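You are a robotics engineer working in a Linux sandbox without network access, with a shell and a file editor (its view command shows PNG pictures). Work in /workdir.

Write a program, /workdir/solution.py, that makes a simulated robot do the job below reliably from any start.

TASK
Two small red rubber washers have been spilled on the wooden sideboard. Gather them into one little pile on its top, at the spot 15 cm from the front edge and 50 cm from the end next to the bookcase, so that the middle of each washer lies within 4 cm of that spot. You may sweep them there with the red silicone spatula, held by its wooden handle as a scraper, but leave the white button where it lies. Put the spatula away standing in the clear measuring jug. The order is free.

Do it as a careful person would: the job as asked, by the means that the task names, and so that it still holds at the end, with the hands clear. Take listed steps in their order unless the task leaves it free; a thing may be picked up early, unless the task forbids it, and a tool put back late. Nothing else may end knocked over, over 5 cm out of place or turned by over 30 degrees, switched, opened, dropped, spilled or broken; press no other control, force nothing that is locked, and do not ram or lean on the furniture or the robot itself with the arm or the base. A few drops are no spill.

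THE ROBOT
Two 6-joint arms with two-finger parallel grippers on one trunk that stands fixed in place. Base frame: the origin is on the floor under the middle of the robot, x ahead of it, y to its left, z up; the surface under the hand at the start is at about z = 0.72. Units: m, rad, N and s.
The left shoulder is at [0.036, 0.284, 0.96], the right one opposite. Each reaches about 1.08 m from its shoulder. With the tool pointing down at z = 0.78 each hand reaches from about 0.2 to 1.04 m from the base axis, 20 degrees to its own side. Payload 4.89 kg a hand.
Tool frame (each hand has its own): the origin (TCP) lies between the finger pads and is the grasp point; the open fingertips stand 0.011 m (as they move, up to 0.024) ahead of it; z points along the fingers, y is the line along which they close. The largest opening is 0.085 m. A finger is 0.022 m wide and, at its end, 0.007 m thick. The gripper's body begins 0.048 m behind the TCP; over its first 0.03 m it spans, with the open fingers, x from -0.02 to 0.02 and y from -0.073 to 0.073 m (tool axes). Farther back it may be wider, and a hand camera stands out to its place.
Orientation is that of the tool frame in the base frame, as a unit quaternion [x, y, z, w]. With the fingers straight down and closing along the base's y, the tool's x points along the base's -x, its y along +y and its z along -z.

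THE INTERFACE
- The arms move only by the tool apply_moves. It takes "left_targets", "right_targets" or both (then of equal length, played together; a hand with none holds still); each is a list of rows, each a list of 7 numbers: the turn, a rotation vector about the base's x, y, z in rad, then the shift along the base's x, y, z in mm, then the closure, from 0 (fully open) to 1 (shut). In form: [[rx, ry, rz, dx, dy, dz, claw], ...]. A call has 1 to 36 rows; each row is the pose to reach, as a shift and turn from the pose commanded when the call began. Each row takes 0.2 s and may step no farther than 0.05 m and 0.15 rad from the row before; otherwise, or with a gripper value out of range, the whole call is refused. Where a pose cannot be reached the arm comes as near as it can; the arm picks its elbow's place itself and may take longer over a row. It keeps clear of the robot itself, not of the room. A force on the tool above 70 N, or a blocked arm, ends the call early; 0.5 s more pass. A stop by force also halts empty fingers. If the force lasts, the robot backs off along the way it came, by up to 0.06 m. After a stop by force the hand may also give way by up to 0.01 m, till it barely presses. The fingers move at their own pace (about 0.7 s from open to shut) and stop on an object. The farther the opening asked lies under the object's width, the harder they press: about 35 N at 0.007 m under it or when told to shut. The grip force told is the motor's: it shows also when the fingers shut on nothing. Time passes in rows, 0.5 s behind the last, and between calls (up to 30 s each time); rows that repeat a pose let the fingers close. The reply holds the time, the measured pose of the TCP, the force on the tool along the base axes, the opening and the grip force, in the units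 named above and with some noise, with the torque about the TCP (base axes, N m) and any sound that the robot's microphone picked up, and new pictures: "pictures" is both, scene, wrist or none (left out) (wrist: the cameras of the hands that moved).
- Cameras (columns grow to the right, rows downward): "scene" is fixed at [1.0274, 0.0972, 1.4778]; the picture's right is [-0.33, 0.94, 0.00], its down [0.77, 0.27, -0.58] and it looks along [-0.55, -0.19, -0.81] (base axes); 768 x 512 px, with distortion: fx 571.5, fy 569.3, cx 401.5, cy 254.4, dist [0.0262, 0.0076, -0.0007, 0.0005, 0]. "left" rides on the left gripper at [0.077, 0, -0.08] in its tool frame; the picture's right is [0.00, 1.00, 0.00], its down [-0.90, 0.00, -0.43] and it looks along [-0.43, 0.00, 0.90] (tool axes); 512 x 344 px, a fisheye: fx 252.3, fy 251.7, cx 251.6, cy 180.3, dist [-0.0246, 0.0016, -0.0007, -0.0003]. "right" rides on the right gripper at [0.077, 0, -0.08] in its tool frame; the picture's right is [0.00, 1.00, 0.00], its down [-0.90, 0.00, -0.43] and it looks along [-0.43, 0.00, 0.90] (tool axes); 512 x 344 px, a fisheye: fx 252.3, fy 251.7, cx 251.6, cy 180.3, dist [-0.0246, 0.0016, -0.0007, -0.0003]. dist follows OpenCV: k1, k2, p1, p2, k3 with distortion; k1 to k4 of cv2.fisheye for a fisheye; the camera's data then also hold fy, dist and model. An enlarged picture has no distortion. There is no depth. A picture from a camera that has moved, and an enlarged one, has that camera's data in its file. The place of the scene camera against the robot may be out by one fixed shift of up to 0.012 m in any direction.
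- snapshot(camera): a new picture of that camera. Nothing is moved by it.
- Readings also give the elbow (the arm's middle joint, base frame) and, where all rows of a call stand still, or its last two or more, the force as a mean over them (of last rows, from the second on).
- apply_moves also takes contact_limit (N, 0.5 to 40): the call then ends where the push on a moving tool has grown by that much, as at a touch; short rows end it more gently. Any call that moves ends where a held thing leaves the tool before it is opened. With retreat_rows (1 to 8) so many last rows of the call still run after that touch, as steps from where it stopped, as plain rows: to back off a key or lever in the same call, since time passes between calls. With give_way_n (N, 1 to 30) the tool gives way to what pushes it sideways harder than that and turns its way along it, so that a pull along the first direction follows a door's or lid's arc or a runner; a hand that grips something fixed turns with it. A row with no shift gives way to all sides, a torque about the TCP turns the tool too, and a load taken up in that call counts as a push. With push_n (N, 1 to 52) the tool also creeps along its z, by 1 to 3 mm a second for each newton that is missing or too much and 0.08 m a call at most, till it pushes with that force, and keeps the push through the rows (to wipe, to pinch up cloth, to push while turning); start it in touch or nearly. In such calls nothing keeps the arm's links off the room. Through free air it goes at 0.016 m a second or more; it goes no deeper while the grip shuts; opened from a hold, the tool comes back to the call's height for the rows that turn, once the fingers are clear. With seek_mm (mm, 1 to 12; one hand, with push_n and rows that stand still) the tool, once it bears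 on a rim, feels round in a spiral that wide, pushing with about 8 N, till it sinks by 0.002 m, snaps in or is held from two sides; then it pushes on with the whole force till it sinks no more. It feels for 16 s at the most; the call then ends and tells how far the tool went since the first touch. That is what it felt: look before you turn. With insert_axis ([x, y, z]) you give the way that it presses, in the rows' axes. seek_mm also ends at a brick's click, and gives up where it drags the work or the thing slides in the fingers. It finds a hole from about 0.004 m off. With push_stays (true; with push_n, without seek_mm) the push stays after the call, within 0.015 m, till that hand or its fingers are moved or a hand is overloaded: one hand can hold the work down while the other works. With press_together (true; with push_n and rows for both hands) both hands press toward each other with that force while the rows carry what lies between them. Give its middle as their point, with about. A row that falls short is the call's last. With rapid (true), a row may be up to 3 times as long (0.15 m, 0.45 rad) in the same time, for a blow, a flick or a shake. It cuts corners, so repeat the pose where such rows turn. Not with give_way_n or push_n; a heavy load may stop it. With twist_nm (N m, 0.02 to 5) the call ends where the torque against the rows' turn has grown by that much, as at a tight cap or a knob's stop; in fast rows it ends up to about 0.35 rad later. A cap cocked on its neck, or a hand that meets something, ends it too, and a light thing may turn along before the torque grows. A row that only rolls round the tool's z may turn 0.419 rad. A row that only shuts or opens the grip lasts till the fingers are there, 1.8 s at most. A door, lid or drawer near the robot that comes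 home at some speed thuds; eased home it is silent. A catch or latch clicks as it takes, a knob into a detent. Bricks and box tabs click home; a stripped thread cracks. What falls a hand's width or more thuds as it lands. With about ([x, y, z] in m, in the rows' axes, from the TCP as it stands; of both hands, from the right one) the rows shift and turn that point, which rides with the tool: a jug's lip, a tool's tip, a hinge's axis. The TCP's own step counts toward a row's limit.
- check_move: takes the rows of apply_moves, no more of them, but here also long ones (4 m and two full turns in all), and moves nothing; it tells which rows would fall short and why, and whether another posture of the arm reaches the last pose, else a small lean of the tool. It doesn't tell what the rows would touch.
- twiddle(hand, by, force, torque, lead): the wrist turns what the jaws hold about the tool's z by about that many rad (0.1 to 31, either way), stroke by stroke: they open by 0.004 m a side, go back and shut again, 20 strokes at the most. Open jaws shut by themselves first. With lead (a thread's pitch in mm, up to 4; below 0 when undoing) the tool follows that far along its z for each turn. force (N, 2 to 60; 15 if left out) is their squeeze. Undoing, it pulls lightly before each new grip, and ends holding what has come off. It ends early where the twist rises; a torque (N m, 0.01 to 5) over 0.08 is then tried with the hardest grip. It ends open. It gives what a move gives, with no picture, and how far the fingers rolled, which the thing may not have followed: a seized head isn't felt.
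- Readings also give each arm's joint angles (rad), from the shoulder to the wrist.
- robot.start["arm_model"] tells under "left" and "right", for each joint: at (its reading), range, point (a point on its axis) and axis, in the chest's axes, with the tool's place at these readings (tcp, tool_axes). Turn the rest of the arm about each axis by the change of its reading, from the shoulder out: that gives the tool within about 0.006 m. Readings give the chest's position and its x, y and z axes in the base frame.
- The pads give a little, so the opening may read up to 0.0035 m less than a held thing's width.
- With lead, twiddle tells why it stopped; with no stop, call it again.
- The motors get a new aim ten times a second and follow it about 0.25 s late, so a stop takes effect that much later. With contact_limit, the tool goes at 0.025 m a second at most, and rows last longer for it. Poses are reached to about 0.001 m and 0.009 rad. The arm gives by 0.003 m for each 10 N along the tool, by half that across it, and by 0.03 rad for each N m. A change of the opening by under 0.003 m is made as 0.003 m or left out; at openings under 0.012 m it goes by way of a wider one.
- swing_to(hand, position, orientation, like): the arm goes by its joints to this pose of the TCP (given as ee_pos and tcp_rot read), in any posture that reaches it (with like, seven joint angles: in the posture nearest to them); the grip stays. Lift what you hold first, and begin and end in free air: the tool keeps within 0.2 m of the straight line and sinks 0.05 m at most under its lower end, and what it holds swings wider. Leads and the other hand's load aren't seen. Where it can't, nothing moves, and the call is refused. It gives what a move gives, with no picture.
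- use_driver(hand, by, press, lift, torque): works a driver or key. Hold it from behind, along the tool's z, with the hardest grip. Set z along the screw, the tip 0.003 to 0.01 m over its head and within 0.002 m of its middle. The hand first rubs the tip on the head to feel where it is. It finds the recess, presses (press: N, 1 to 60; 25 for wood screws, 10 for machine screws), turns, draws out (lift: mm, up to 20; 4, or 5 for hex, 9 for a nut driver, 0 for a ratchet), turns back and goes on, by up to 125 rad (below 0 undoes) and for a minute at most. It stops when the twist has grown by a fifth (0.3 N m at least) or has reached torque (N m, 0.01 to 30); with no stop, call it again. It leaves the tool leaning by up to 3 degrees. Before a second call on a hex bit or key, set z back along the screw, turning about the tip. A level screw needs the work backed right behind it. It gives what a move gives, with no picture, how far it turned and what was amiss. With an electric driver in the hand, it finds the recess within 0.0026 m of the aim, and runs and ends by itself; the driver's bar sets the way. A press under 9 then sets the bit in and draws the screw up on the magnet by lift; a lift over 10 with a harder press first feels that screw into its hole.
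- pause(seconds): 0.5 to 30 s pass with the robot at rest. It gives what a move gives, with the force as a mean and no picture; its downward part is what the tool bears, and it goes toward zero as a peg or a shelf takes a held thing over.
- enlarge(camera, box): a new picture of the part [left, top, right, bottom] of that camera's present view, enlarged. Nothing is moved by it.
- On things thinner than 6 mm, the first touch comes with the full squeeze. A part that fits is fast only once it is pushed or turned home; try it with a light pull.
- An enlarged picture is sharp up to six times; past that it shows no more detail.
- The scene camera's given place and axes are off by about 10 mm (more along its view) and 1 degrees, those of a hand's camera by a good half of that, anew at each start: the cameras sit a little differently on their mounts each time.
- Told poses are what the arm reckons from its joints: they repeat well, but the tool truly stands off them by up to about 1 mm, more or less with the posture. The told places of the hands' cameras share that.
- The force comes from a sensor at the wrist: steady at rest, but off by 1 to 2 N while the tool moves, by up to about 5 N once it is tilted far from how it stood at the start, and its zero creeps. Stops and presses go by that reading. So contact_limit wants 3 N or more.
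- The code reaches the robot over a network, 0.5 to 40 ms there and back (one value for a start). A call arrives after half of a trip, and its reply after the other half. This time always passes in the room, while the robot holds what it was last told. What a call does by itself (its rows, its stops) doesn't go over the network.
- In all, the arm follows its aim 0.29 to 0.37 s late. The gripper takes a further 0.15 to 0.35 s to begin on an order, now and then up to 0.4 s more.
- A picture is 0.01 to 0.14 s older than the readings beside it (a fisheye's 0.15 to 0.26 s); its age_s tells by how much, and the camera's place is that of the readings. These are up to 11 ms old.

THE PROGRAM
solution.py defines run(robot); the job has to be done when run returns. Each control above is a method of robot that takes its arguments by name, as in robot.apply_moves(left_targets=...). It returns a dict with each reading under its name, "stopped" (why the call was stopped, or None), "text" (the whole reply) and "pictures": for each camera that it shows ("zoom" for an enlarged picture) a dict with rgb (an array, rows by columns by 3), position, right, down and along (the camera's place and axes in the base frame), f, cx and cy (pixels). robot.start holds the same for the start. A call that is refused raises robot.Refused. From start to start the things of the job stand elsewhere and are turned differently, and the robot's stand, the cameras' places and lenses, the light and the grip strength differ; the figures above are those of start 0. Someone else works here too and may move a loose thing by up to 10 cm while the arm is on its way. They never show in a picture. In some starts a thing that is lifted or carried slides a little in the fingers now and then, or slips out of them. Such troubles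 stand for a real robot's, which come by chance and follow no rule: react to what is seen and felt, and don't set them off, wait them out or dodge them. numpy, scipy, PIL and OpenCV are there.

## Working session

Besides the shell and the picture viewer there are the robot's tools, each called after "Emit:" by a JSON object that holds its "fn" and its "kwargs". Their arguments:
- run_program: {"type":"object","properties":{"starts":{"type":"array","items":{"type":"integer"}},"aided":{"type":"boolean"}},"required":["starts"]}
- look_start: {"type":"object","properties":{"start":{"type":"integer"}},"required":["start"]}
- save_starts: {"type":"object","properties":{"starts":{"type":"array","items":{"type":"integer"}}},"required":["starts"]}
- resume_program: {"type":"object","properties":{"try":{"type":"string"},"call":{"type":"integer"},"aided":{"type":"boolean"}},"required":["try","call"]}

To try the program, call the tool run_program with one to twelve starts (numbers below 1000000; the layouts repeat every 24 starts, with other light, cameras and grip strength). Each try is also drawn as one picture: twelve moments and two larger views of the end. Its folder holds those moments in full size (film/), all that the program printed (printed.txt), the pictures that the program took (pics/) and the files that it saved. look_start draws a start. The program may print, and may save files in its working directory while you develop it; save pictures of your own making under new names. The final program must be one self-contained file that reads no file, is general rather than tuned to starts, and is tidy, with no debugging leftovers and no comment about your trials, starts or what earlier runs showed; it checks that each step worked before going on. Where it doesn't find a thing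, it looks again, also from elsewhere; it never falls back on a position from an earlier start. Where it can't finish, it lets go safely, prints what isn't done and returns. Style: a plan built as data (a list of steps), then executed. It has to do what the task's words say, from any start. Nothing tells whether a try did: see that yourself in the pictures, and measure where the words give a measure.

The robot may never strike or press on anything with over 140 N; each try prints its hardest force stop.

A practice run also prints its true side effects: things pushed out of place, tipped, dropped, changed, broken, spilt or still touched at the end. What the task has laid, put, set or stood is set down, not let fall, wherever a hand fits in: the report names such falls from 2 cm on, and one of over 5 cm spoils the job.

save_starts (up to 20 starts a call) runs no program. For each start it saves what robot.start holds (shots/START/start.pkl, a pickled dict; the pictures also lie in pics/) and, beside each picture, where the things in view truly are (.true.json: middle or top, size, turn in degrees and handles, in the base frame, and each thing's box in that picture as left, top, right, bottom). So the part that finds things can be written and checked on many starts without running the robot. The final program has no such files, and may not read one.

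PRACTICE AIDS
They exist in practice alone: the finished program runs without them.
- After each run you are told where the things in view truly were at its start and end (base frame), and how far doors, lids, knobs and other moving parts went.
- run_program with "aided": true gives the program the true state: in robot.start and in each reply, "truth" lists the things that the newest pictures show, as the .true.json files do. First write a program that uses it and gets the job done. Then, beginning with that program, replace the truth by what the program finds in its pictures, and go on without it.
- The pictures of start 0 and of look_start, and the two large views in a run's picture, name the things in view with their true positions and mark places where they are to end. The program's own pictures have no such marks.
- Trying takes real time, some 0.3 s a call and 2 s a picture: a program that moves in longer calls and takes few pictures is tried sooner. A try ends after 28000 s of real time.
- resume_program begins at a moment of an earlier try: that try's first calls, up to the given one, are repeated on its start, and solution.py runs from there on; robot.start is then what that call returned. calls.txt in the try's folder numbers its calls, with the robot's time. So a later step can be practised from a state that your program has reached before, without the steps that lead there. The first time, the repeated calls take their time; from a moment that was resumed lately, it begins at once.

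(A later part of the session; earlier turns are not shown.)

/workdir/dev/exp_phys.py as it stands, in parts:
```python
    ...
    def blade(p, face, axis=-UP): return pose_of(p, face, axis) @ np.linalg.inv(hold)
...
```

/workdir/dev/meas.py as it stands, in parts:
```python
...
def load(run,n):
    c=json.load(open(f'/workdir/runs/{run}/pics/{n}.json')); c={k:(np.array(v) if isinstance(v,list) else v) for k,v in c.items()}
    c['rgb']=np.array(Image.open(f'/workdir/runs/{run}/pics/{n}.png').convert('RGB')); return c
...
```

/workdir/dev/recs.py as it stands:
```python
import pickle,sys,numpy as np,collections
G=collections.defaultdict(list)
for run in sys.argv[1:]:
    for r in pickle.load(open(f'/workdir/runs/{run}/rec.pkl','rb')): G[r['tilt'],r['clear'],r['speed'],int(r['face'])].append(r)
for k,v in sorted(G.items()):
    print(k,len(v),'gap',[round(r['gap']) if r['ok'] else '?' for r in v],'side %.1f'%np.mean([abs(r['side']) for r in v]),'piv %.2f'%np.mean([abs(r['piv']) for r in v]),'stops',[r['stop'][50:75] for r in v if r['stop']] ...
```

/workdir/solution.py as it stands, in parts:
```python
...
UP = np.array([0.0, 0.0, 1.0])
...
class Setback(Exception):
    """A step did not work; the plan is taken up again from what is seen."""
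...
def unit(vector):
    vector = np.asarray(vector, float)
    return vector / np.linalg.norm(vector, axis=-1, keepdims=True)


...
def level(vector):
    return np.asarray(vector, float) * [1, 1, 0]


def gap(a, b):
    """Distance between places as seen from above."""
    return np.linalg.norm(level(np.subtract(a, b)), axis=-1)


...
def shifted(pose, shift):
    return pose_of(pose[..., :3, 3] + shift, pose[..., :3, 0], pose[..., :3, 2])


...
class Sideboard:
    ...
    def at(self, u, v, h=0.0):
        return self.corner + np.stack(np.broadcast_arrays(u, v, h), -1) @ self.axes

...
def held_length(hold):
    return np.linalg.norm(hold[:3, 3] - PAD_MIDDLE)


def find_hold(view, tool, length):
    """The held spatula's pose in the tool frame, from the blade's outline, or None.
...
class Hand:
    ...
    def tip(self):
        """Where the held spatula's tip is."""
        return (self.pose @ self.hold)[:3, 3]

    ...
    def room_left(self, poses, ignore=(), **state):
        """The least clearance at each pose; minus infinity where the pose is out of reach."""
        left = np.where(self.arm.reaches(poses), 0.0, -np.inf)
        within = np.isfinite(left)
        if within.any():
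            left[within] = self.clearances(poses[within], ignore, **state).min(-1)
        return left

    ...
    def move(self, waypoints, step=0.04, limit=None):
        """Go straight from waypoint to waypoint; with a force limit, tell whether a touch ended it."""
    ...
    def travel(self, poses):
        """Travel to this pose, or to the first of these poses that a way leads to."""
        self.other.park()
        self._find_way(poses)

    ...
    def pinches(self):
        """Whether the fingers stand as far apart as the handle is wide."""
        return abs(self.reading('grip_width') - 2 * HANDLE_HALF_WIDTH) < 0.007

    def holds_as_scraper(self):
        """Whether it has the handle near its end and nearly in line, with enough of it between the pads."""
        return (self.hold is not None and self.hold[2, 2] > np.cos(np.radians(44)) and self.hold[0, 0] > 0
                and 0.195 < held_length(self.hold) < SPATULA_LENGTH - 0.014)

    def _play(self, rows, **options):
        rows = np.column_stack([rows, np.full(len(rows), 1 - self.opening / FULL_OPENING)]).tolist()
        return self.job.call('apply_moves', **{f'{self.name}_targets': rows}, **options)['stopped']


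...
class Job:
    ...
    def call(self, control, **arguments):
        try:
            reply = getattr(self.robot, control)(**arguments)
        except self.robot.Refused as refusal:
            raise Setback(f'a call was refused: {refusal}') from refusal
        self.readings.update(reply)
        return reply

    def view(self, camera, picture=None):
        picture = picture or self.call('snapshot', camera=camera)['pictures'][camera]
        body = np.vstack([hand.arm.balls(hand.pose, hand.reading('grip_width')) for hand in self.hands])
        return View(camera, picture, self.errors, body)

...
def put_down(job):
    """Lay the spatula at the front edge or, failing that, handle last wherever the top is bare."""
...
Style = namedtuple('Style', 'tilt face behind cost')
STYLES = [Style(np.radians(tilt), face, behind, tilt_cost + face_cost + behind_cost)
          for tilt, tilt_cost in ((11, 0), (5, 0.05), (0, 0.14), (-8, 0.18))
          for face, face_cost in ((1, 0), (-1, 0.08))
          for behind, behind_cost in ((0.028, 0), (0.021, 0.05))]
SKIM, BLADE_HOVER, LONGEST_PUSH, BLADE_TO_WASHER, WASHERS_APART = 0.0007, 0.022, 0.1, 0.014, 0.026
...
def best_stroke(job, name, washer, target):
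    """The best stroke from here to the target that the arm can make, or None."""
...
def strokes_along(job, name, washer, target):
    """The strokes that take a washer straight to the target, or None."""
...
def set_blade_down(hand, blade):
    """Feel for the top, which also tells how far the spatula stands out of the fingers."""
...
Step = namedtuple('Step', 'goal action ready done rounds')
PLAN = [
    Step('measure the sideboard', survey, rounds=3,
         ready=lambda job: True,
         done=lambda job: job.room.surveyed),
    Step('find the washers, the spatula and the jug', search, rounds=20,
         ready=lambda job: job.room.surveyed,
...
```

```bash
cd /workdir && cat > dev/exp_push5.py <<'E'
import pickle
PROF={'up':([0,40],[.4,1.9]),'early':([0,4,16,40],[.4,.4,1.6,2.0]),'steep':([0,40],[.4,2.8])}
BLOCKS=[(11,[('up',25),('up',12),('early',25),('steep',25),('early',12)]),(6,[('up',25),('early',25),('steep',25),('up',12)]),(11,[('steep',25),('early',25),('up',25),('early',12),('up',12)])]
def experiment(job):
    hand,room=job.left,job.room; b=room.board; rec=[]; keep=list(STYLES)
    name=min(room.washers,key=lambda n:gap(room.washers[n],room.spot))
    def see(guess):
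        for cam in('left','scene'):
            r=job.call('snapshot',camera=cam)
            if cam=='left':
                H=find_hold(job.view('left',r['pictures']['left']),hand.pose,held_length(hand.hold)); hand.hold=hand.hold if H is None else H
            w=[np.array(t['centre']) for t in r['truth'] if t['name']=='tap washer' and gap(t['centre'],room.washers[1-name])>.01]
            if w: room.washers[name]=min(w,key=lambda x:gap(x,guess)); return True
        room.washers[name]=guess; return False
    try:
        for tilt,todo in BLOCKS*4:
            todo=list(todo); down=False
            STYLES[:]=[Style(np.radians(tilt),f,.028,.1*(f<0)) for f in(1,-1)]
            ends=sorted([b.at(u,v,.002) for u in(.33,.4,.62,.69) for v in(.12,.17,.21)],key=lambda t:-gap(t,room.washers[name]))
            target=next((t for t in ends if gap(t,room.washers[name])>.09 and strokes_along(job,name,room.washers[name],t)),None)
            if target is None: continue
            while todo and gap(room.washers[name],target)>.04:
                w=room.washers[name]
                if not down:
                    way=unit(level(target-w)); st=strokes_along(job,name,w,target)
                    if not st: break
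                    st=best_stroke(job,name,w,target) or st[0]
                    hand.travel(shifted(st.blade@np.linalg.inv(hand.hold),BLADE_HOVER*UP)); see(w); set_blade_down(hand,st.blade); z0=hand.tip[2]; down=True
                key,v=todo.pop(0); xs,cs=PROF[key]; across=np.cross(UP,way)
                off=level(room.washers[name]-hand.tip); side=(off@across)*across; back=(off@way-.019)*way; P=hand.pose; dz=(z0-hand.tip[2])*UP
                a0=np.arctan2(hand.hold[0,2],hand.hold[2,2]); s=np.arange(1,np.ceil(40/(v*.2))+1)*v*.2; c0=cs[0]/1000*UP
                pre=[min(off@way-.019,0)*way+np.maximum(dz+c0,0)]*2+[back+side+dz+c0]*2
                pts=np.array(pre+[back+side+dz+x/1000*way+np.interp(x,xs,cs)/1000*UP for x in s])
                stop=hand._play(np.hstack([0*pts,1000*pts]),contact_limit=4)
                if not hand.pinches(): hand.hold=None; room.missing.add('spatula'); raise Setback('slip')
                z0+=0; t0=hand.tip[2]; ok=see(hand.tip+.014*way); z0+=hand.tip[2]-t0; off=level(room.washers[name]-hand.tip)
                rec.append(dict(tilt=tilt,clear=key,speed=v,face=1,ok=ok,gap=1000*off@way,side=1000*off@across,stop=stop or '',piv=np.degrees(np.arctan2(hand.hold[0,2],hand.hold[2,2])-a0)))
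                ahead=shifted(hand.pose,np.array([.03,.06])[:,None]*way+.002*UP)
                if stop or not ok or not .008<off@way<.05 or abs(rec[-1]['side'])>25 or abs(rec[-1]['piv'])>.7 or not todo or gap(room.washers[name],target)<=.04 or hand.room_left(ahead,(0,1)).min()<-.005:
                    hand.move(shifted(hand.pose,np.array([0.002,BLADE_HOVER])[:,None]*UP-0.008*way),0.012); down=False
                    if not ok: see(room.washers[name])
    finally:
        STYLES[:]=keep; pickle.dump(rec,open('rec.pkl','wb'))
PLAN.insert(3,Step('experiment',experiment,rounds=1,ready=lambda job:job.left.holds_as_scraper(),done=lambda job:False))
del PLAN[4:]
PLAN[2]=PLAN[2]._replace(ready=lambda job:not job.rounds[experiment] and not job.room.missing&{'spatula','jug'})
E
cat src/p*.py dev/exp_push5.py > solution.py; python -c "exec(open('solution.py').read())"
```

```text
(no output)
```

```bash
cd /workdir && export OMP_NUM_THREADS=1; cat runs/016_start39/printed.txt | cut -c1-110 | uniq -c | head -20; python dev/show.py 016_start39 150 215 | cut -c1-130 | head -50
```

```text
      2 Trying to take the spatula by its handle: the spatula slipped out of the fingers.
      1 Trying to experiment: the left arm did not get through: None.
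     25 Trying to sweep the washers together at the spot: the blade met something above the top.
      1 Trying to stand the spatula in the jug: the blade did not come to the floor of the jug.
      1 Trying to stand the spatula in the jug: the spatula slipped out of the fingers.
      1 Trying to take the spatula by its handle: the spatula slipped out of the fingers.
      1 Trying to stand the spatula in the jug: the spatula is not where it was.
      1 Not done: the washers lie at the spot
      1 Not done: the spatula stands in the jug
      1 Done: the hands are clear
150 sweep>travel l t252 [462  82 262] tip[465  85  22] w16 F3 
151 sweep>look l mid true [88.  1. 54.] est [63.  1. 86.]
153 sweep>set_blade l t258 [463  82 230] tip[463  84 -10] w16 F2 stopped in row
154 sweep l t262 [482 139 231] tip[481 141   0] w16 F3 
155 sweep>look l mid true [88.  2. 55.] est [57.  1. 78.]
157 sweep l t264 [479 131 253] tip[478 133  22] w16 F4 
158 sweep>look l mid true [88.  2. 54.] est [57.  1. 78.]
160 sweep>travel l t266 [456  63 251] tip[463  85  22] w16 F3 
161 sweep>look l mid true [88.  1. 54.] est [57.  1. 78.]
163 sweep>set_blade l t269 [457  63 233] tip[464  85   4] w16 F3 stopped in row
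164 sweep l t273 [475 118 234] tip[482 140   1] w16 F4 
165 sweep>look l mid true [88.  2. 54.] est [60.  1. 82.]
167 sweep l t275 [473 110 255] tip[480 133  22] w16 F4 
168 sweep>travel l t276 [472 113 255] tip[464  86  22] w16 F3 
169 sweep>look l mid true [88.  2. 55.] est [60.  1. 82.]
171 sweep>set_blade l t283 [472 113 222] tip[463  85 -10] w16 F2 stopped in row
172 sweep l t287 [490 167 223] tip[482 141   0] w16 F3 
173 sweep>look l mid true [89.  1. 54.] est [54.  1. 73.]
175 sweep l t289 [487 159 245] tip[479 133  23] w16 F3 
176 sweep>travel l t294 [284 184 242] tip[324 177  22] w15 F2 
177 sweep>look l mid true [100. -14.  79.] est [54.  1. 73.]
179 sweep>travel l t300 [449  41 242] tip[463  85  23] w19 F2 
180 sweep>look l mid true [ 78. -29.  88.] est [54.  1. 73.]
182 sweep>set_blade l t302 [449  41 242] tip[463  85  23] w19 F3 stopped in row
183 sweep>travel l t303 [459  63 246] tip[465  85  23] w19 F2 
184 sweep>look l mid true [ 77. -29.  88.] est [54.  1. 73.]
186 sweep>set_blade l t304 [458  63 246] tip[465  85  23] w19 F2 stopped in row
187 sweep>travel l t306 [453  40 242] tip[465  83  22] w19 F2 
188 sweep>look l mid true [ 78. -29.  88.] est [54.  1. 73.]
190 sweep>set_blade l t307 [453  40 242] tip[465  83  22] w19 F3 stopped in row
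191 sweep>travel l t309 [465  83 247] tip[468  86  24] w19 F2 
192 sweep>look l mid true [ 77. -30.  87.] est [54.  1. 73.]
194 sweep>set_blade l t310 [465  83 247] tip[468  86  24] w19 F1 stopped in row
195 sweep>travel l t312 [457  63 246] tip[464  85  23] w19 F1 
196 sweep>look l mid true [ 78. -30.  88.] est [54.  1. 73.]
198 sweep>set_blade l t313 [458  63 246] tip[464  85  23] w19 F2 stopped in row
199 sweep>travel l t314 [474 111 246] tip[464  85  24] w18 F3 
200 sweep>look l mid true [ 75. -29.  89.] est [54.  1. 73.]
202 sweep>set_blade l t316 [474 112 246] tip[465  86  24] w18 F2 stopped in row
203 sweep>travel l t318 [451  40 242] tip[464  83  23] w18 F2 
204 sweep>look l mid true [ 78. -28.  88.] est [54.  1. 73.]
206 sweep>set_blade l t319 [451  40 242] tip[464  83  23] w18 F3 stopped in row
207 sweep>travel l t321 [465  82 247] tip[466  85  23] w18 F3 
208 sweep>look l mid true [ 77. -30.  88.] est [54.  1. 73.]
210 sweep>set_blade l t322 [465  82 247] tip[467  85  23] w18 F3 stopped in row
211 sweep>travel l t324 [458  63 246] tip[465  85  23] w18 F2 
212 sweep>look l mid true [ 77. -30.  88.] est [54.  1. 73.]
214 sweep>set_blade l t325 [458  63 245] tip[464  84  23] w18 F3 stopped in row
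215 sweep>travel l t327 [473 112 246] tip[466  85  23] w18 F2 
```

```bash
cd /workdir && export OMP_NUM_THREADS=1; python dev/show.py 016_start39 100 150 60 | cut -c1-150 | tail -34
```

```text
105 sweep l t190 [481 138 230] tip[482 141   1] w16 F3 
106 sweep>look l mid true [88.  2. 55.] est [57.  1. 78.]
108 sweep l t192 [479 131 252] tip[479 132  22] w16 F4 
109 sweep>look l mid true [88.  1. 54.] est [57.  1. 78.]
111 sweep>travel l t194 [456  62 251] tip[463  85  23] w16 F3 
112 sweep>look l mid true [88.  1. 55.] est [57.  1. 78.]
114 sweep>set_blade l t197 [457  63 233] tip[463  85   4] w16 F2 stopped in row 11 (left hand): the force on the tool changed
115 sweep l t201 [475 119 234] tip[482 141   1] w16 F3 
116 sweep>look l mid true [88.  1. 55.] est [60.  1. 81.]
118 sweep l t203 [473 111 256] tip[479 133  23] w16 F4 
119 sweep>travel l t205 [473 113 254] tip[464  85  22] w16 F4 
120 sweep>look l mid true [87.  1. 55.] est [60.  1. 81.]
122 sweep>set_blade l t211 [472 112 222] tip[463  84 -10] w16 F2 stopped in row 26 (left hand): the force on the tool changed
123 sweep l t215 [490 167 222] tip[482 141   1] w16 F3 
124 sweep>look l mid true [87.  1. 55.] est [53.  1. 73.]
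126 sweep l t217 [488 160 244] tip[479 134  22] w16 F2 
127 sweep>travel l t222 [284 184 242] tip[324 178  22] w16 F3 
128 sweep>look l mid true [89.  1. 55.] est [53.  1. 73.]
130 sweep>travel l t228 [449  40 241] tip[465  84  23] w16 F4 
131 sweep>look l mid true [88.  1. 55.] est [53.  1. 73.]
133 sweep>set_blade l t230 [450  41 234] tip[464  85  16] w16 F3 stopped in row 4 (left hand): the force on the tool changed 
134 sweep>travel l t232 [456  63 244] tip[462  85  22] w16 F3 
135 sweep>look l mid true [88.  1. 55.] est [53.  1. 73.]
137 sweep>set_blade l t234 [456  63 233] tip[464  84  11] w16 F3 stopped in row 6 (left hand): the force on the tool changed 
138 sweep l t238 [474 119 234] tip[482 141   2] w16 F4 
139 sweep>look l mid true [88.  1. 55.] est [60.  1. 81.]
141 sweep l t240 [472 112 255] tip[480 133  23] w16 F4 
142 sweep>travel l t241 [449  40 252] tip[463  84  22] w16 F4 
143 sweep>look l mid true [89.  1. 54.] est [60.  1. 81.]
145 sweep>set_blade l t244 [448  39 235] tip[463  86   6] w16 F3 stopped in row 10 (left hand): the force on the tool changed
146 sweep l t248 [467  93 235] tip[482 141   1] w16 F4 
147 sweep>look l mid true [88.  2. 55.] est [63.  1. 86.]
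149 sweep l t250 [464  86 257] tip[479 134  23] w16 F4 
150 sweep>travel l t252 [462  82 262] tip[465  85  22] w16 F3 
```

Emit:
{"fn": "run_program", "kwargs": {"starts": [27,41,43,44,47], "aided": true}}

```text
start 27: the program ran to its end; ended at 252 s after 136 calls; force stops 0; side effects: bowl scraper is still touched; picture: runs/020_start27/film.png
truly, at the start (base frame, m): tap washer middle [0.364, -0.415, 0.722], turned -102.0 degrees; teak sideboard top top [0.971, 0.019, 0.72], turned -135.0 degrees; tap washer middle [0.626, -0.173, 0.722], turned -67.0 degrees; silicone spatula middle [0.737, -0.072, 0.726], turned 133.0 degrees; water jug top [1.051, 0.141, 0.724], turned -151.0 degrees; metronome rod middle [0.486, -0.373, 0.855], turned to 0.0 degrees (shut -32.0, open 32.0); metronome middle [0.53, -0.417, 0.825], turned -135.0 degrees; coat button middle [0.667, -0.393, 0.722], turned 45.0 degrees; metronome catch middle [0.481, -0.368, 0.782], slid to 0.0 (shut 0.0, open 0.04); top teak sideboard drawer middle [0.551, -0.306, 0.597], slid to 0.0 (shut 0.0, open 0.338)
truly, at the end (base frame, m): tap washer middle [0.364, -0.415, 0.722], turned -102.0 degrees; teak sideboard top top [0.971, 0.019, 0.72], turned -135.0 degrees; tap washer middle [0.846, -0.066, 0.722], turned -48.0 degrees; silicone spatula middle [0.807, -0.091, 0.875], turned 26.0 degrees; water jug top [1.051, 0.141, 0.724], turned -151.0 degrees; measuring jug middle [1.038, 0.134, 0.792], turned -151.0 degrees; metronome rod middle [0.486, -0.373, 0.855], turned to 0.0 degrees (shut -32.0, open 32.0); book middle [0.338, -0.687, 1.216], turned -135.0 degrees; metronome middle [0.53, -0.417, 0.825], turned -135.0 degrees; metronome catch middle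 [0.481, -0.368, 0.782], slid to 0.0 (shut 0.0, open 0.04)
truly, parts that move: metronome rod turns from -32 (shut) to 32 (open) degrees: 0 at the start, 0 to 0 on the way, 0 at the end; metronome catch slides from 0 (shut) to 40 (open) mm: 0 at the start, 0 to 0 on the way, 0 at the end; top teak sideboard drawer slides from 0 (shut) to 338 (open) mm: 0 at the start, 0 to 0 on the way, 0 at the end; record player tone arm turns from 0 (shut) to 44 (open) degrees: 0 at the start, 0 to 0 on the way, 0 at the end; right teak sideboard door turns from 0 (shut) to 108 (open) degrees: 0 at the start, 0 to 0 on the way, 0 at the end; middle teak sideboard drawer slides from 0 (shut) to 338 (open) mm: 0 at the start, 0 to 0 on the way, 0 at the end; metronome key turns from 0 (shut) to 360 (open) degrees: 0 at the start, 0 to 0 on the way, 0 at the end
Not done: the washers lie at the spot
Not done: the spatula stands in the jug
Not done: the hands are clear

start 41: the program ran to its end; ended at 404 s after 222 calls; force stops 1, the hardest at 70 N; side effects: none; picture: runs/020_start41/film.png
truly, at the start (base frame, m): tap washer middle [0.533, -0.233, 0.722], turned -46.0 degrees; teak sideboard top top [0.971, 0.019, 0.72], turned -135.0 degrees; tap washer middle [0.701, -0.054, 0.722], turned 162.0 degrees; silicone spatula middle [0.769, -0.014, 0.726], turned 132.0 degrees; water jug top [1.009, 0.058, 0.724], turned -152.0 degrees; metronome rod middle [0.486, -0.373, 0.855], turned to 0.0 degrees (shut -32.0, open 32.0); metronome middle [0.53, -0.417, 0.825], turned -135.0 degrees; coat button middle [0.704, -0.357, 0.722], turned 45.0 degrees; metronome catch middle [0.481, -0.368, 0.782], slid to 0.0 (shut 0.0, open 0.04); top teak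 sideboard drawer middle [0.551, -0.306, 0.597], slid to 0.0 (shut 0.0, open 0.338)
truly, at the end (base frame, m): tap washer middle [0.533, -0.233, 0.722], turned -46.0 degrees; teak sideboard top top [0.971, 0.019, 0.72], turned -135.0 degrees; tap washer middle [0.714, -0.146, 0.722], turned -174.0 degrees; silicone spatula middle [0.858, -0.058, 0.726], turned -146.0 degrees; water jug top [1.009, 0.058, 0.724], turned -152.0 degrees; metronome rod middle [0.486, -0.373, 0.855], turned to 0.0 degrees (shut -32.0, open 32.0); metronome catch middle [0.481, -0.368, 0.782], slid to 0.0 (shut 0.0, open 0.04); metronome middle [0.53, -0.417, 0.825], turned -135.0 degrees; coat button middle [0.704, -0.357, 0.722], turned 45.0 degrees; book middle [0.338, -0.687, 1.216], turned -135.0 degrees
truly, parts that move: metronome rod turns from -32 (shut) to 32 (open) degrees: 0 at the start, 0 to 0 on the way, 0 at the end; metronome catch slides from 0 (shut) to 40 (open) mm: 0 at the start, 0 to 0 on the way, 0 at the end; top teak sideboard drawer slides from 0 (shut) to 338 (open) mm: 0 at the start, 0 to 0 on the way, 0 at the end; record player tone arm turns from 0 (shut) to 44 (open) degrees: 0 at the start, 0 to 0 on the way, 0 at the end; right teak sideboard door turns from 0 (shut) to 108 (open) degrees: 0 at the start, 0 to 0 on the way, 0 at the end; metronome key turns from 0 (shut) to 360 (open) degrees: 0 at the start, 0 to 0 on the way, 0 at the end
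Trying to take the spatula by its handle: the spatula slipped out of the fingers.
Trying to experiment: slip.
Not done: the washers lie at the spot
Not done: the spatula stands in the jug
Not done: the hands are clear

start 43: the program ran to its end; ended at 176 s after 93 calls; force stops 0; side effects: bowl scraper is still touched; picture: runs/020_start43/film.png
truly, at the start (base frame, m): tap washer middle [0.522, -0.236, 0.722], turned -63.0 degrees; teak sideboard top top [1.006, 0.054, 0.72], turned -135.0 degrees; tap washer middle [0.765, 0.004, 0.722], turned 67.0 degrees; silicone spatula middle [0.94, 0.139, 0.726], turned -56.0 degrees; metronome rod middle [0.522, -0.338, 0.855], turned to 0.0 degrees (shut -32.0, open 32.0); metronome middle [0.566, -0.382, 0.825], turned -135.0 degrees; metronome catch middle [0.516, -0.332, 0.782], slid to 0.0 (shut 0.0, open 0.04); coat button middle [0.826, -0.235, 0.722], turned 45.0 degrees; top teak sideboard drawer middle [0.587, -0.271, 0.597], slid to 0.0 (shut 0.0, open 0.338); measuring jug middle [1.08, 0.238, 0.792], turned -16.0 degrees
truly, at the end (base frame, m): tap washer middle [0.522, -0.236, 0.722], turned -63.0 degrees; teak sideboard top top [1.006, 0.054, 0.72], turned -135.0 degrees; tap washer middle [0.893, -0.029, 0.722], turned 61.0 degrees; silicone spatula middle [0.847, -0.058, 0.875], turned 31.0 degrees; coat button middle [0.826, -0.235, 0.722], turned 45.0 degrees; book middle [0.374, -0.651, 1.216], turned -135.0 degrees; book middle [0.364, -0.675, 1.215], turned -135.0 degrees; measuring jug middle [1.08, 0.238, 0.792], turned -16.0 degrees; metronome rod middle [0.522, -0.338, 0.855], turned to 0.0 degrees (shut -32.0, open 32.0); book middle [0.346, -0.685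, 1.219], turned -135.0 degrees; metronome middle [0.566, -0.382, 0.825], turned -135.0 degrees
truly, parts that move: metronome rod turns from -32 (shut) to 32 (open) degrees: 0 at the start, 0 to 0 on the way, 0 at the end; metronome catch slides from 0 (shut) to 40 (open) mm: 0 at the start, 0 to 0 on the way, 0 at the end; top teak sideboard drawer slides from 0 (shut) to 338 (open) mm: 0 at the start, 0 to 0 on the way, 0 at the end; record player tone arm turns from 0 (shut) to 44 (open) degrees: 0 at the start, 0 to 0 on the way, 0 at the end; metronome key turns from 0 (shut) to 360 (open) degrees: 0 at the start, 0 to 0 on the way, 0 at the end; right teak sideboard door turns from 0 (shut) to 108 (open) degrees: 0 at the start, 0 to 0 on the way, 0 at the end
Not done: the washers lie at the spot
Not done: the spatula stands in the jug
Not done: the hands are clear

start 44: the program ran to its end; ended at 363 s after 193 calls; force stops 0; side effects: bowl scraper is still touched; picture: runs/020_start44/film.png
truly, at the start (base frame, m): tap washer middle [0.505, -0.274, 0.722], turned -40.0 degrees; teak sideboard top top [0.971, 0.019, 0.72], turned -135.0 degrees; tap washer middle [0.683, -0.085, 0.722], turned -67.0 degrees; silicone spatula middle [0.782, -0.201, 0.726], turned -131.0 degrees; water jug top [1.049, 0.21, 0.724], turned 154.0 degrees; metronome rod middle [0.486, -0.373, 0.855], turned to 0.0 degrees (shut -32.0, open 32.0); metronome middle [0.53, -0.417, 0.825], turned -135.0 degrees; metronome catch middle [0.481, -0.368, 0.782], slid to 0.0 (shut 0.0, open 0.04); coat button middle [0.651, -0.41, 0.722], turned 45.0 degrees; top teak sideboard drawer middle [0.551, -0.306, 0.597], slid to 0.0 (shut 0.0, open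 0.338)
truly, at the end (base frame, m): tap washer middle [0.505, -0.274, 0.722], turned -40.0 degrees; teak sideboard top top [0.971, 0.019, 0.72], turned -135.0 degrees; tap washer middle [0.837, -0.089, 0.722], turned -80.0 degrees; silicone spatula middle [0.798, -0.115, 0.875], turned 36.0 degrees; water jug top [1.049, 0.21, 0.724], turned 154.0 degrees; metronome rod middle [0.486, -0.373, 0.855], turned to 0.0 degrees (shut -32.0, open 32.0); metronome middle [0.53, -0.417, 0.825], turned -135.0 degrees; metronome catch middle [0.481, -0.368, 0.782], slid to 0.0 (shut 0.0, open 0.04); book middle [0.338, -0.687, 1.216], turned -135.0 degrees
truly, parts that move: metronome rod turns from -32 (shut) to 32 (open) degrees: 0 at the start, 0 to 0 on the way, 0 at the end; metronome catch slides from 0 (shut) to 40 (open) mm: 0 at the start, 0 to 0 on the way, 0 at the end; top teak sideboard drawer slides from 0 (shut) to 338 (open) mm: 0 at the start, 0 to 0 on the way, 0 at the end; record player tone arm turns from 0 (shut) to 44 (open) degrees: 0 at the start, 0 to 0 on the way, 0 at the end; metronome key turns from 0 (shut) to 360 (open) degrees: 0 at the start, 0 to 0 on the way, 0 at the end; middle teak sideboard drawer slides from 0 (shut) to 338 (open) mm: 0 at the start, 0 to 0 on the way, 0 at the end
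Not done: the washers lie at the spot
Not done: the spatula stands in the jug
Not done: the hands are clear

start 47: the program ran to its end; ended at 204 s after 111 calls; force stops 0; side effects: bowl scraper is still touched; picture: runs/020_start47/film.png
truly, at the start (base frame, m): tap washer middle [0.549, -0.229, 0.722], turned 45.0 degrees; teak sideboard top top [1.042, 0.09, 0.72], turned -135.0 degrees; tap washer middle [0.762, -0.016, 0.722], turned 45.0 degrees; silicone spatula middle [0.714, -0.093, 0.726], turned 130.0 degrees; water jug top [0.934, 0.153, 0.724], turned 34.0 degrees; metronome rod middle [0.557, -0.303, 0.855], turned to 0.0 degrees (shut -32.0, open 32.0); metronome middle [0.601, -0.347, 0.825], turned -135.0 degrees; metronome catch middle [0.551, -0.297, 0.782], slid to 0.0 (shut 0.0, open 0.04); coat button middle [0.747, -0.313, 0.722], turned 45.0 degrees; metronome key middle [0.547, -0.401, 0.75], turned to 0.0 degrees (shut 0.0, open 360.0); top teak sideboard drawer middle [0.622, -0.236, 0.597], slid to 0.0 (shut 0.0, open 0.338); measuring jug middle [0.946, 0.161, 0.792], turned 34.0 degrees
truly, at the end (base frame, m): tap washer middle [0.549, -0.229, 0.722], turned 45.0 degrees; teak sideboard top top [1.042, 0.09, 0.72], turned -135.0 degrees; tap washer middle [0.925, 0.005, 0.722], turned 54.0 degrees; silicone spatula middle [0.89, -0.023, 0.876], turned 34.0 degrees; water jug top [0.934, 0.153, 0.724], turned 34.0 degrees; measuring jug middle [0.946, 0.161, 0.792], turned 34.0 degrees; book middle [0.434, -0.602, 1.221], turned -135.0 degrees; book middle [0.409, -0.616, 1.216], turned -135.0 degrees; book middle [0.399, -0.639, 1.215], turned -135.0 degrees; coat button middle [0.747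, -0.313, 0.722], turned 45.0 degrees; book middle [0.381, -0.65, 1.219], turned -135.0 degrees; book middle [0.368, -0.67, 1.21], turned -135.0 degrees; metronome rod middle [0.557, -0.303, 0.855], turned to 0.0 degrees (shut -32.0, open 32.0); book middle [0.341, -0.69, 1.208], turned -135.0 degrees
truly, parts that move: metronome rod turns from -32 (shut) to 32 (open) degrees: 0 at the start, 0 to 0 on the way, 0 at the end; metronome catch slides from 0 (shut) to 40 (open) mm: 0 at the start, 0 to 0 on the way, 0 at the end; metronome key turns from 0 (shut) to 360 (open) degrees: 0 at the start, 0 to 0 on the way, 0 at the end; top teak sideboard drawer slides from 0 (shut) to 338 (open) mm: 0 at the start, 0 to 0 on the way, 0 at the end; middle teak sideboard drawer slides from 0 (shut) to 338 (open) mm: 0 at the start, 0 to 0 on the way, 0 at the end
Not done: the washers lie at the spot
Not done: the spatula stands in the jug
Not done: the hands are clear
```

```bash
cd /workdir && export OMP_NUM_THREADS=1; python dev/recs.py 020_start{27,41,43,44,47} | cut -c1-260;  python dev/show.py 016_start39 40 104 60 | cut -c1-150 | grep -v '^[0-9]* sweep' | tail -24
```

```text
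(6, 'early', 25, 1) 10 gap [27, 14, 20, 15, 24, 14, 18, 16, 17, 17] side 1.2 piv 0.92 stops ['ol changed by as much as ']
(6, 'steep', 25, 1) 9 gap [14, 14, 15, 15, 11, 13, 16, 15, 15] side 1.5 piv 0.77 stops ['ol changed by as much as ']
(6, 'up', 12, 1) 8 gap [17, 15, 15, 14, 19, 14, 17, 16] side 1.8 piv 0.31 stops []
(6, 'up', 25, 1) 10 gap [17, 16, 16, 17, 15, 15, 26, 15, 17, 17] side 1.1 piv 0.52 stops ['ol changed by as much as ']
(11, 'early', 12, 1) 16 gap [20, 20, 16, 17, 16, 25, 16, 13, 11, 16, 13, 14, 16, 22, 26, 13] side 1.6 piv 0.87 stops ['ol changed by as much as ', 'ol changed by as much as ', 'ol changed by as much as ', 'l changed by as much as w']
(11, 'early', 25, 1) 18 gap [14, 44, 17, 14, 19, 30, 15, 15, 13, 25, 19, 24, 28, 20, 20, 14, 23, 18] side 1.9 piv 0.84 stops ['ol changed by as much as ', 'ol changed by as much as ', 'l changed by as much as w']
(11, 'steep', 25, 1) 19 gap [15, 11, 17, 16, 14, 15, 14, 14, 14, 12, 14, 12, 14, 15, 16, 23, 15, 12, 17] side 1.4 piv 0.90 stops ['ol changed by as much as ', 'l passed its limit at 70 ', 'ol changed by as much as ', 'l changed by as much as w']
(11, 'up', 12, 1) 17 gap [21, 21, 16, 23, 18, 18, 23, 24, 12, 14, 14, 21, 16, 15, 14, 22, 13] side 1.4 piv 0.60 stops ['l changed by as much as w']
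(11, 'up', 25, 1) 17 gap [16, 15, 19, 33, 22, 25, 19, 24, 12, 13, 33, 16, 21, 17, 23, 24, 13] side 1.5 piv 0.51 stops ['l changed by as much as w', 'l changed by as much as w']
40 search>go_to_out>travel l t81 [420  80 330]  w46 F1 
41 search>look l 
43 take_spat>pick_up>travel l t87 [621 -51 109]  w46 F4 
44 take_spat>pick_up>look l 
46 take_spat>pick_up l t89 [623 -49  39]  w46 F3 
47 take_spat>pick_up l t91 [623 -49   9]  w46 F4 
48 take_spat>pick_up>open_to l t93 [623 -49   9]  w16 F4 
49 take_spat>pick_up l t94 [623 -50  43] tip[621 177  40] w16 F5 
50 experimen>travel l t101 [340  50 244] tip[381  69  22] w17 F3 
51 experimen>see l mid true [42.  0. 81.] est [42.  0. 81.]
52 experimen>set_blade l t105 [341  50 220] tip[381  68  -1] w17 F4 stopped in row 16 (left hand): the force on the tool changed
53 experimen l t109 [397  77 221] tip[438  97   1] w17 F3 
54 experimen>see l mid true [42. -0. 81.] est [42. -0. 81.]
55 experimen l t113 [444  95 228] tip[482 116   8] w16 F13 
56 experimen>see l mid true [68.  2. 70.] est [54.  1. 73.]
57 experimen l t117 [494 119 230] tip[501 121   7] w16 F17 
58 experimen>see l mid true [88.  2. 54.] est [54.  1. 73.]
59 experimen l t119 [488 115 243] tip[499 118  19] w16 F3 
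```

```bash
cd /workdir; python - <<'E'
import pickle
for s in (27,41,43,44,47):
    print(s, ' '.join('%d%s%d:%d/%.1f%s'%(r['tilt'],r['clear'][0],r['speed'],r['gap'],r['piv'],'S' if r['stop'] else '') for r in pickle.load(open(f'runs/020_start{s}/rec.pkl','rb'))))
E
```

```text
27 11u25:15/1.2 11u12:20/0.4 11e25:14/0.6S 11s25:14/2.4 11e12:19/1.0 6u25:16/-1.0 6e25:26/-1.4 6s25:13/-1.2 6u12:16/-0.2 11s25:10/0.4S 11e25:43/0.1 11u25:15/0.0 11e12:19/0.3S 11u12:21/0.9 6u25:16/-0.6 6e25:14/-0.4 6s25:14/-0.1 6u12:14/0.0 11s25:17/0.7 11e25:16/-0.0 11u25:19/0.4 11e12:15/0.0 11u12:16/0.3
41 11u25:32/-0.3 11u12:22/3.0 11e25:13/1.6 11s25:15/1.0S 11e12:17/0.6S 6u25:16/-0.1 6e25:20/0.2 6s25:14/2.1 6u12:14/0.1 11s25:14/-0.8 11e25:18/-0.3 11u25:22/0.0 11e12:15/-1.0 11u12:18/-0.9 11u25:24/0.5 11u12:17/0.1 11e25:29/1.3 11s25:14/0.7 11e12:24/1.7 6u25:16/-0.4 6e25:14/-0.0 6s25:14/-0.4 6u12:14/-0.2 11s25:14/0.7 11e25:15/0.1 11u25:19/0.4 11e12:15/4.2S 11u12:22/0.1 11u25:24/0.3 11u12:24/-0.9 11e25:14/-2.4 11s25:14/-0.6 11e12:13/-0.3 6u25:15/0.1 6e25:24/0.6 6s25:11/0.4S 6u12:18/0.1 11s25:13/-1.0
43 11u25:12/1.0 11u12:12/1.2 11e25:13/1.6 11s25:12/-0.0 11e12:10/1.2 6u25:14/0.1 6e25:14/0.9 6s25:12/1.1 6u12:14/0.7 11s25:13/0.4 11e25:25/2.2
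44 11u25:13/1.0 11u12:13/-0.1 11e25:18/1.0S 11s25:12/0.7S 11e12:15/-0.1 6u25:26/-0.6 6e25:18/-1.1 6s25:16/-0.4 6u12:17/-1.0 11s25:14/0.6 11e25:23/0.3 11u25:33/0.1S 11e12:13/0.2 11u12:14/0.4 6u25:15/-1.4S 6e25:16/-2.9 6s25:15/-0.5 11s25:14/1.1 11e25:27/0.6 11u25:16/0.4 11e12:14/0.6 11u12:20/0.2 11u25:20/-1.6 11u12:15/-0.5 11e25:20/-1.0 11s25:15/-0.7 11e12:15/0.0 6u25:17/0.6 6e25:16/0.6 6s25:14/0.7 6u12:16/0.1 11s25:22/-0.3S 11e25:20/0.7 11u25:16/0.5 11e12:21/1.4 11u12:15/0.1
47 11u25:23/0.3 11u12:14/0.4 11e25:14/0.7 11s25:14/1.0 11e12:26/0.2S 6u25:16/0.4 6e25:16/1.2S 11s25:11/2.9 11e25:22/-0.1S 11u25:23/0.1S 11e12:13/1.3 11u12:22/0.2S 11u25:12/0.4 11u12:12/0.6 11e25:18/0.6 11s25:17/0.9
```

```bash
cd /workdir && python - <<'E'
s=open('dev/exp_push5.py').read()
a=s.index('PROF='); b=s.index('def experiment')
s=s[:a]+'''PROF={'A':([0,3,40],[.9,.9,3.0]),'B':([0,3,33],[.7,.7,3.0]),'C':([0,3,33],[1.2,1.2,3.2]),'D':([0,3,25],[.9,.9,2.8])}
BLOCKS=[(11,[(k,25) for k in 'ABCD']),(7,[(k,25) for k in 'BCDA']),(7,[(k,25) for k in 'CDAB']),(11,[(k,25) for k in 'DABC'])]
rec=[]
'''+s[b:]
s=s.replace("; rec=[]; keep","; keep").replace("np.ceil(40/(v*.2))","np.ceil(xs[-1]/(v*.2))")
s=s.replace("if target is None: continue","if len(rec)>55: return\n            if target is None: STYLES[:]=keep; put_down(job); return")
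s=s.replace("experiment,rounds=1","experiment,rounds=3").replace("not job.rounds[experiment] and","job.rounds[experiment]<3 and len(rec)<50 and")
open('dev/exp_push6.py','w').write(s)
E
cat src/p*.py dev/exp_push6.py > solution.py; python -c "exec(open('solution.py').read())"
```

```text
(no output)
```

Emit:
{"fn": "run_program", "kwargs": {"starts": [27,43,44,47], "aided": true}}

```text
start 27: the program ran to its end; ended at 534 s after 341 calls; force stops 1, the hardest at 70 N; side effects: tap washer tipped; bowl scraper is still touched; picture: runs/021_start27/film.png
truly, at the start (base frame, m): tap washer middle [0.364, -0.415, 0.722], turned -102.0 degrees; teak sideboard top top [0.971, 0.019, 0.72], turned -135.0 degrees; tap washer middle [0.626, -0.173, 0.722], turned -67.0 degrees; silicone spatula middle [0.737, -0.072, 0.726], turned 133.0 degrees; water jug top [1.051, 0.141, 0.724], turned -151.0 degrees; metronome rod middle [0.486, -0.373, 0.855], turned to 0.0 degrees (shut -32.0, open 32.0); metronome middle [0.53, -0.417, 0.825], turned -135.0 degrees; coat button middle [0.667, -0.393, 0.722], turned 45.0 degrees; metronome catch middle [0.481, -0.368, 0.782], slid to 0.0 (shut 0.0, open 0.04); top teak sideboard drawer middle [0.551, -0.306, 0.597], slid to 0.0 (shut 0.0, open 0.338)
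truly, at the end (base frame, m): tap washer middle [0.364, -0.415, 0.722], turned -102.0 degrees; teak sideboard top top [0.971, 0.019, 0.72], turned -135.0 degrees; tap washer middle [0.703, -0.151, 0.722], turned -83.0 degrees; silicone spatula middle [0.742, -0.131, 0.876], turned -146.0 degrees; water jug top [1.051, 0.141, 0.724], turned -151.0 degrees; coat button middle [0.667, -0.393, 0.722], turned 45.0 degrees; metronome rod middle [0.486, -0.373, 0.855], turned to 0.0 degrees (shut -32.0, open 32.0); metronome middle [0.53, -0.417, 0.825], turned -135.0 degrees; metronome catch middle [0.481, -0.368, 0.782], slid to 0.0 (shut 0.0, open 0.04); measuring jug middle [1.038, 0.134, 0.792], turned -151.0 degrees; book middle [0.338, -0.687, 1.216], turned -135.0 degrees; top teak sideboard drawer middle [0.551, -0.306, 0.597], slid to 0.0 (shut 0.0, open 0.338)
truly, parts that move: metronome rod turns from -32 (shut) to 32 (open) degrees: 0 at the start, 0 to 0 on the way, 0 at the end; metronome catch slides from 0 (shut) to 40 (open) mm: 0 at the start, 0 to 0 on the way, 0 at the end; top teak sideboard drawer slides from 0 (shut) to 338 (open) mm: 0 at the start, 0 to 0 on the way, 0 at the end; record player tone arm turns from 0 (shut) to 44 (open) degrees: 0 at the start, 0 to 0 on the way, 0 at the end; right teak sideboard door turns from 0 (shut) to 108 (open) degrees: 0 at the start, 0 to 0 on the way, 0 at the end; middle teak sideboard drawer slides from 0 (shut) to 338 (open) mm: 0 at the start, 0 to 0 on the way, 0 at the end; metronome key turns from 0 (shut) to 360 (open) degrees: 0 at the start, 0 to 0 on the way, 0 at the end
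Not done: the washers lie at the spot
Not done: the spatula stands in the jug
Not done: the hands are clear

start 43: the program ran to its end; ended at 502 s after 299 calls; force stops 0; side effects: bowl scraper is still touched; picture: runs/021_start43/film.png
truly, at the start (base frame, m): tap washer middle [0.522, -0.236, 0.722], turned -63.0 degrees; teak sideboard top top [1.006, 0.054, 0.72], turned -135.0 degrees; tap washer middle [0.765, 0.004, 0.722], turned 67.0 degrees; silicone spatula middle [0.94, 0.139, 0.726], turned -56.0 degrees; metronome rod middle [0.522, -0.338, 0.855], turned to 0.0 degrees (shut -32.0, open 32.0); metronome middle [0.566, -0.382, 0.825], turned -135.0 degrees; metronome catch middle [0.516, -0.332, 0.782], slid to 0.0 (shut 0.0, open 0.04); coat button middle [0.826, -0.235, 0.722], turned 45.0 degrees; top teak sideboard drawer middle [0.587, -0.271, 0.597], slid to 0.0 (shut 0.0, open 0.338); measuring jug middle [1.08, 0.238, 0.792], turned -16.0 degrees
truly, at the end (base frame, m): tap washer middle [0.522, -0.236, 0.722], turned -63.0 degrees; teak sideboard top top [1.006, 0.054, 0.72], turned -135.0 degrees; tap washer middle [0.812, -0.085, 0.722], turned 97.0 degrees; silicone spatula middle [0.78, -0.103, 0.877], turned 37.0 degrees; water jug top [1.066, 0.242, 0.724], turned -16.0 degrees; coat button middle [0.826, -0.235, 0.722], turned 45.0 degrees; metronome rod middle [0.522, -0.338, 0.855], turned to 0.0 degrees (shut -32.0, open 32.0); metronome middle [0.566, -0.382, 0.825], turned -135.0 degrees; metronome catch middle [0.516, -0.332, 0.782], slid to 0.0 (shut 0.0, open 0.04); book middle [0.374, -0.651, 1.216], turned -135.0 degrees; book middle [0.364, -0.675, 1.215], turned -135.0 degrees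; book middle [0.346, -0.685, 1.219], turned -135.0 degrees; top teak sideboard drawer middle [0.587, -0.271, 0.597], slid to 0.0 (shut 0.0, open 0.338)
truly, parts that move: metronome rod turns from -32 (shut) to 32 (open) degrees: 0 at the start, 0 to 0 on the way, 0 at the end; metronome catch slides from 0 (shut) to 40 (open) mm: 0 at the start, 0 to 0 on the way, 0 at the end; top teak sideboard drawer slides from 0 (shut) to 338 (open) mm: 0 at the start, 0 to 0 on the way, 0 at the end; record player tone arm turns from 0 (shut) to 44 (open) degrees: 0 at the start, 0 to 0 on the way, 0 at the end; metronome key turns from 0 (shut) to 360 (open) degrees: 0 at the start, 0 to 0 on the way, 0 at the end; right teak sideboard door turns from 0 (shut) to 108 (open) degrees: 0 at the start, 0 to 0 on the way, 0 at the end
Not done: the washers lie at the spot
Not done: the spatula stands in the jug
Not done: the hands are clear

start 44: the program ran to its end; ended at 557 s after 325 calls; force stops 0; side effects: bowl scraper is still touched; picture: runs/021_start44/film.png
truly, at the start (base frame, m): tap washer middle [0.505, -0.274, 0.722], turned -40.0 degrees; teak sideboard top top [0.971, 0.019, 0.72], turned -135.0 degrees; tap washer middle [0.683, -0.085, 0.722], turned -67.0 degrees; silicone spatula middle [0.782, -0.201, 0.726], turned -131.0 degrees; water jug top [1.049, 0.21, 0.724], turned 154.0 degrees; metronome rod middle [0.486, -0.373, 0.855], turned to 0.0 degrees (shut -32.0, open 32.0); metronome middle [0.53, -0.417, 0.825], turned -135.0 degrees; metronome catch middle [0.481, -0.368, 0.782], slid to 0.0 (shut 0.0, open 0.04); coat button middle [0.651, -0.41, 0.722], turned 45.0 degrees; top teak sideboard drawer middle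 [0.551, -0.306, 0.597], slid to 0.0 (shut 0.0, open 0.338)
truly, at the end (base frame, m): teak sideboard top top [0.971, 0.019, 0.72], turned -135.0 degrees; tap washer middle [0.771, -0.127, 0.722], turned -91.0 degrees; silicone spatula middle [0.744, -0.144, 0.877], turned 33.0 degrees; water jug top [1.049, 0.21, 0.724], turned 154.0 degrees; metronome rod middle [0.486, -0.373, 0.855], turned to 0.0 degrees (shut -32.0, open 32.0); coat button middle [0.651, -0.41, 0.722], turned 45.0 degrees; metronome middle [0.53, -0.417, 0.825], turned -135.0 degrees; metronome catch middle [0.481, -0.368, 0.782], slid to 0.0 (shut 0.0, open 0.04); top teak sideboard drawer middle [0.551, -0.306, 0.597], slid to 0.0 (shut 0.0, open 0.338); book middle [0.338, -0.687, 1.216], turned -135.0 degrees
truly, parts that move: metronome rod turns from -32 (shut) to 32 (open) degrees: 0 at the start, 0 to 0 on the way, 0 at the end; metronome catch slides from 0 (shut) to 40 (open) mm: 0 at the start, 0 to 0 on the way, 0 at the end; top teak sideboard drawer slides from 0 (shut) to 338 (open) mm: 0 at the start, 0 to 0 on the way, 0 at the end; record player tone arm turns from 0 (shut) to 44 (open) degrees: 0 at the start, 0 to 0 on the way, 0 at the end; metronome key turns from 0 (shut) to 360 (open) degrees: 0 at the start, 0 to 0 on the way, 0 at the end; middle teak sideboard drawer slides from 0 (shut) to 338 (open) mm: 0 at the start, 0 to 0 on the way, 0 at the end
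Not done: the washers lie at the spot
Not done: the spatula stands in the jug
Not done: the hands are clear

start 47: the program ran to its end; ended at 258 s after 149 calls; force stops 0; side effects: none; picture: runs/021_start47/film.png
truly, at the start (base frame, m): tap washer middle [0.549, -0.229, 0.722], turned 45.0 degrees; teak sideboard top top [1.042, 0.09, 0.72], turned -135.0 degrees; tap washer middle [0.762, -0.016, 0.722], turned 45.0 degrees; silicone spatula middle [0.714, -0.093, 0.726], turned 130.0 degrees; water jug top [0.934, 0.153, 0.724], turned 34.0 degrees; metronome rod middle [0.557, -0.303, 0.855], turned to 0.0 degrees (shut -32.0, open 32.0); metronome middle [0.601, -0.347, 0.825], turned -135.0 degrees; metronome catch middle [0.551, -0.297, 0.782], slid to 0.0 (shut 0.0, open 0.04); coat button middle [0.747, -0.313, 0.722], turned 45.0 degrees; metronome key middle [0.547, -0.401, 0.75], turned to 0.0 degrees (shut 0.0, open 360.0); top teak sideboard drawer middle [0.622, -0.236, 0.597], slid to 0.0 (shut 0.0, open 0.338); measuring jug middle [0.946, 0.161, 0.792], turned 34.0 degrees
truly, at the end (base frame, m): tap washer middle [0.549, -0.229, 0.722], turned 45.0 degrees; teak sideboard top top [1.042, 0.09, 0.72], turned -135.0 degrees; tap washer middle [0.905, -0.014, 0.722], turned 33.0 degrees; silicone spatula middle [0.694, 0.01, 0.726], turned -81.0 degrees; water jug top [0.934, 0.153, 0.724], turned 34.0 degrees; measuring jug middle [0.946, 0.161, 0.792], turned 34.0 degrees; book middle [0.434, -0.602, 1.221], turned -135.0 degrees; book middle [0.409, -0.616, 1.216], turned -135.0 degrees; metronome rod middle [0.557, -0.303, 0.855], turned to 0.0 degrees (shut -32.0, open 32.0); metronome catch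 middle [0.551, -0.297, 0.782], slid to 0.0 (shut 0.0, open 0.04); top teak sideboard drawer middle [0.622, -0.236, 0.597], slid to 0.0 (shut 0.0, open 0.338); coat button middle [0.747, -0.313, 0.722], turned 45.0 degrees; book middle [0.399, -0.639, 1.215], turned -135.0 degrees; book middle [0.381, -0.65, 1.219], turned -135.0 degrees; metronome middle [0.601, -0.347, 0.825], turned -135.0 degrees; book middle [0.368, -0.67, 1.21], turned -135.0 degrees
truly, parts that move: metronome rod turns from -32 (shut) to 32 (open) degrees: 0 at the start, 0 to 0 on the way, 0 at the end; metronome catch slides from 0 (shut) to 40 (open) mm: 0 at the start, 0 to 0 on the way, 0 at the end; metronome key turns from 0 (shut) to 360 (open) degrees: 0 at the start, 0 to 0 on the way, 0 at the end; top teak sideboard drawer slides from 0 (shut) to 338 (open) mm: 0 at the start, 0 to 0 on the way, 0 at the end; middle teak sideboard drawer slides from 0 (shut) to 338 (open) mm: 0 at the start, 0 to 0 on the way, 0 at the end; right teak sideboard door turns from 0 (shut) to 108 (open) degrees: 0 at the start, 0 to 0 on the way, 0 at the end
Not done: the washers lie at the spot
Not done: the spatula stands in the jug
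Not done: the hands are clear
```

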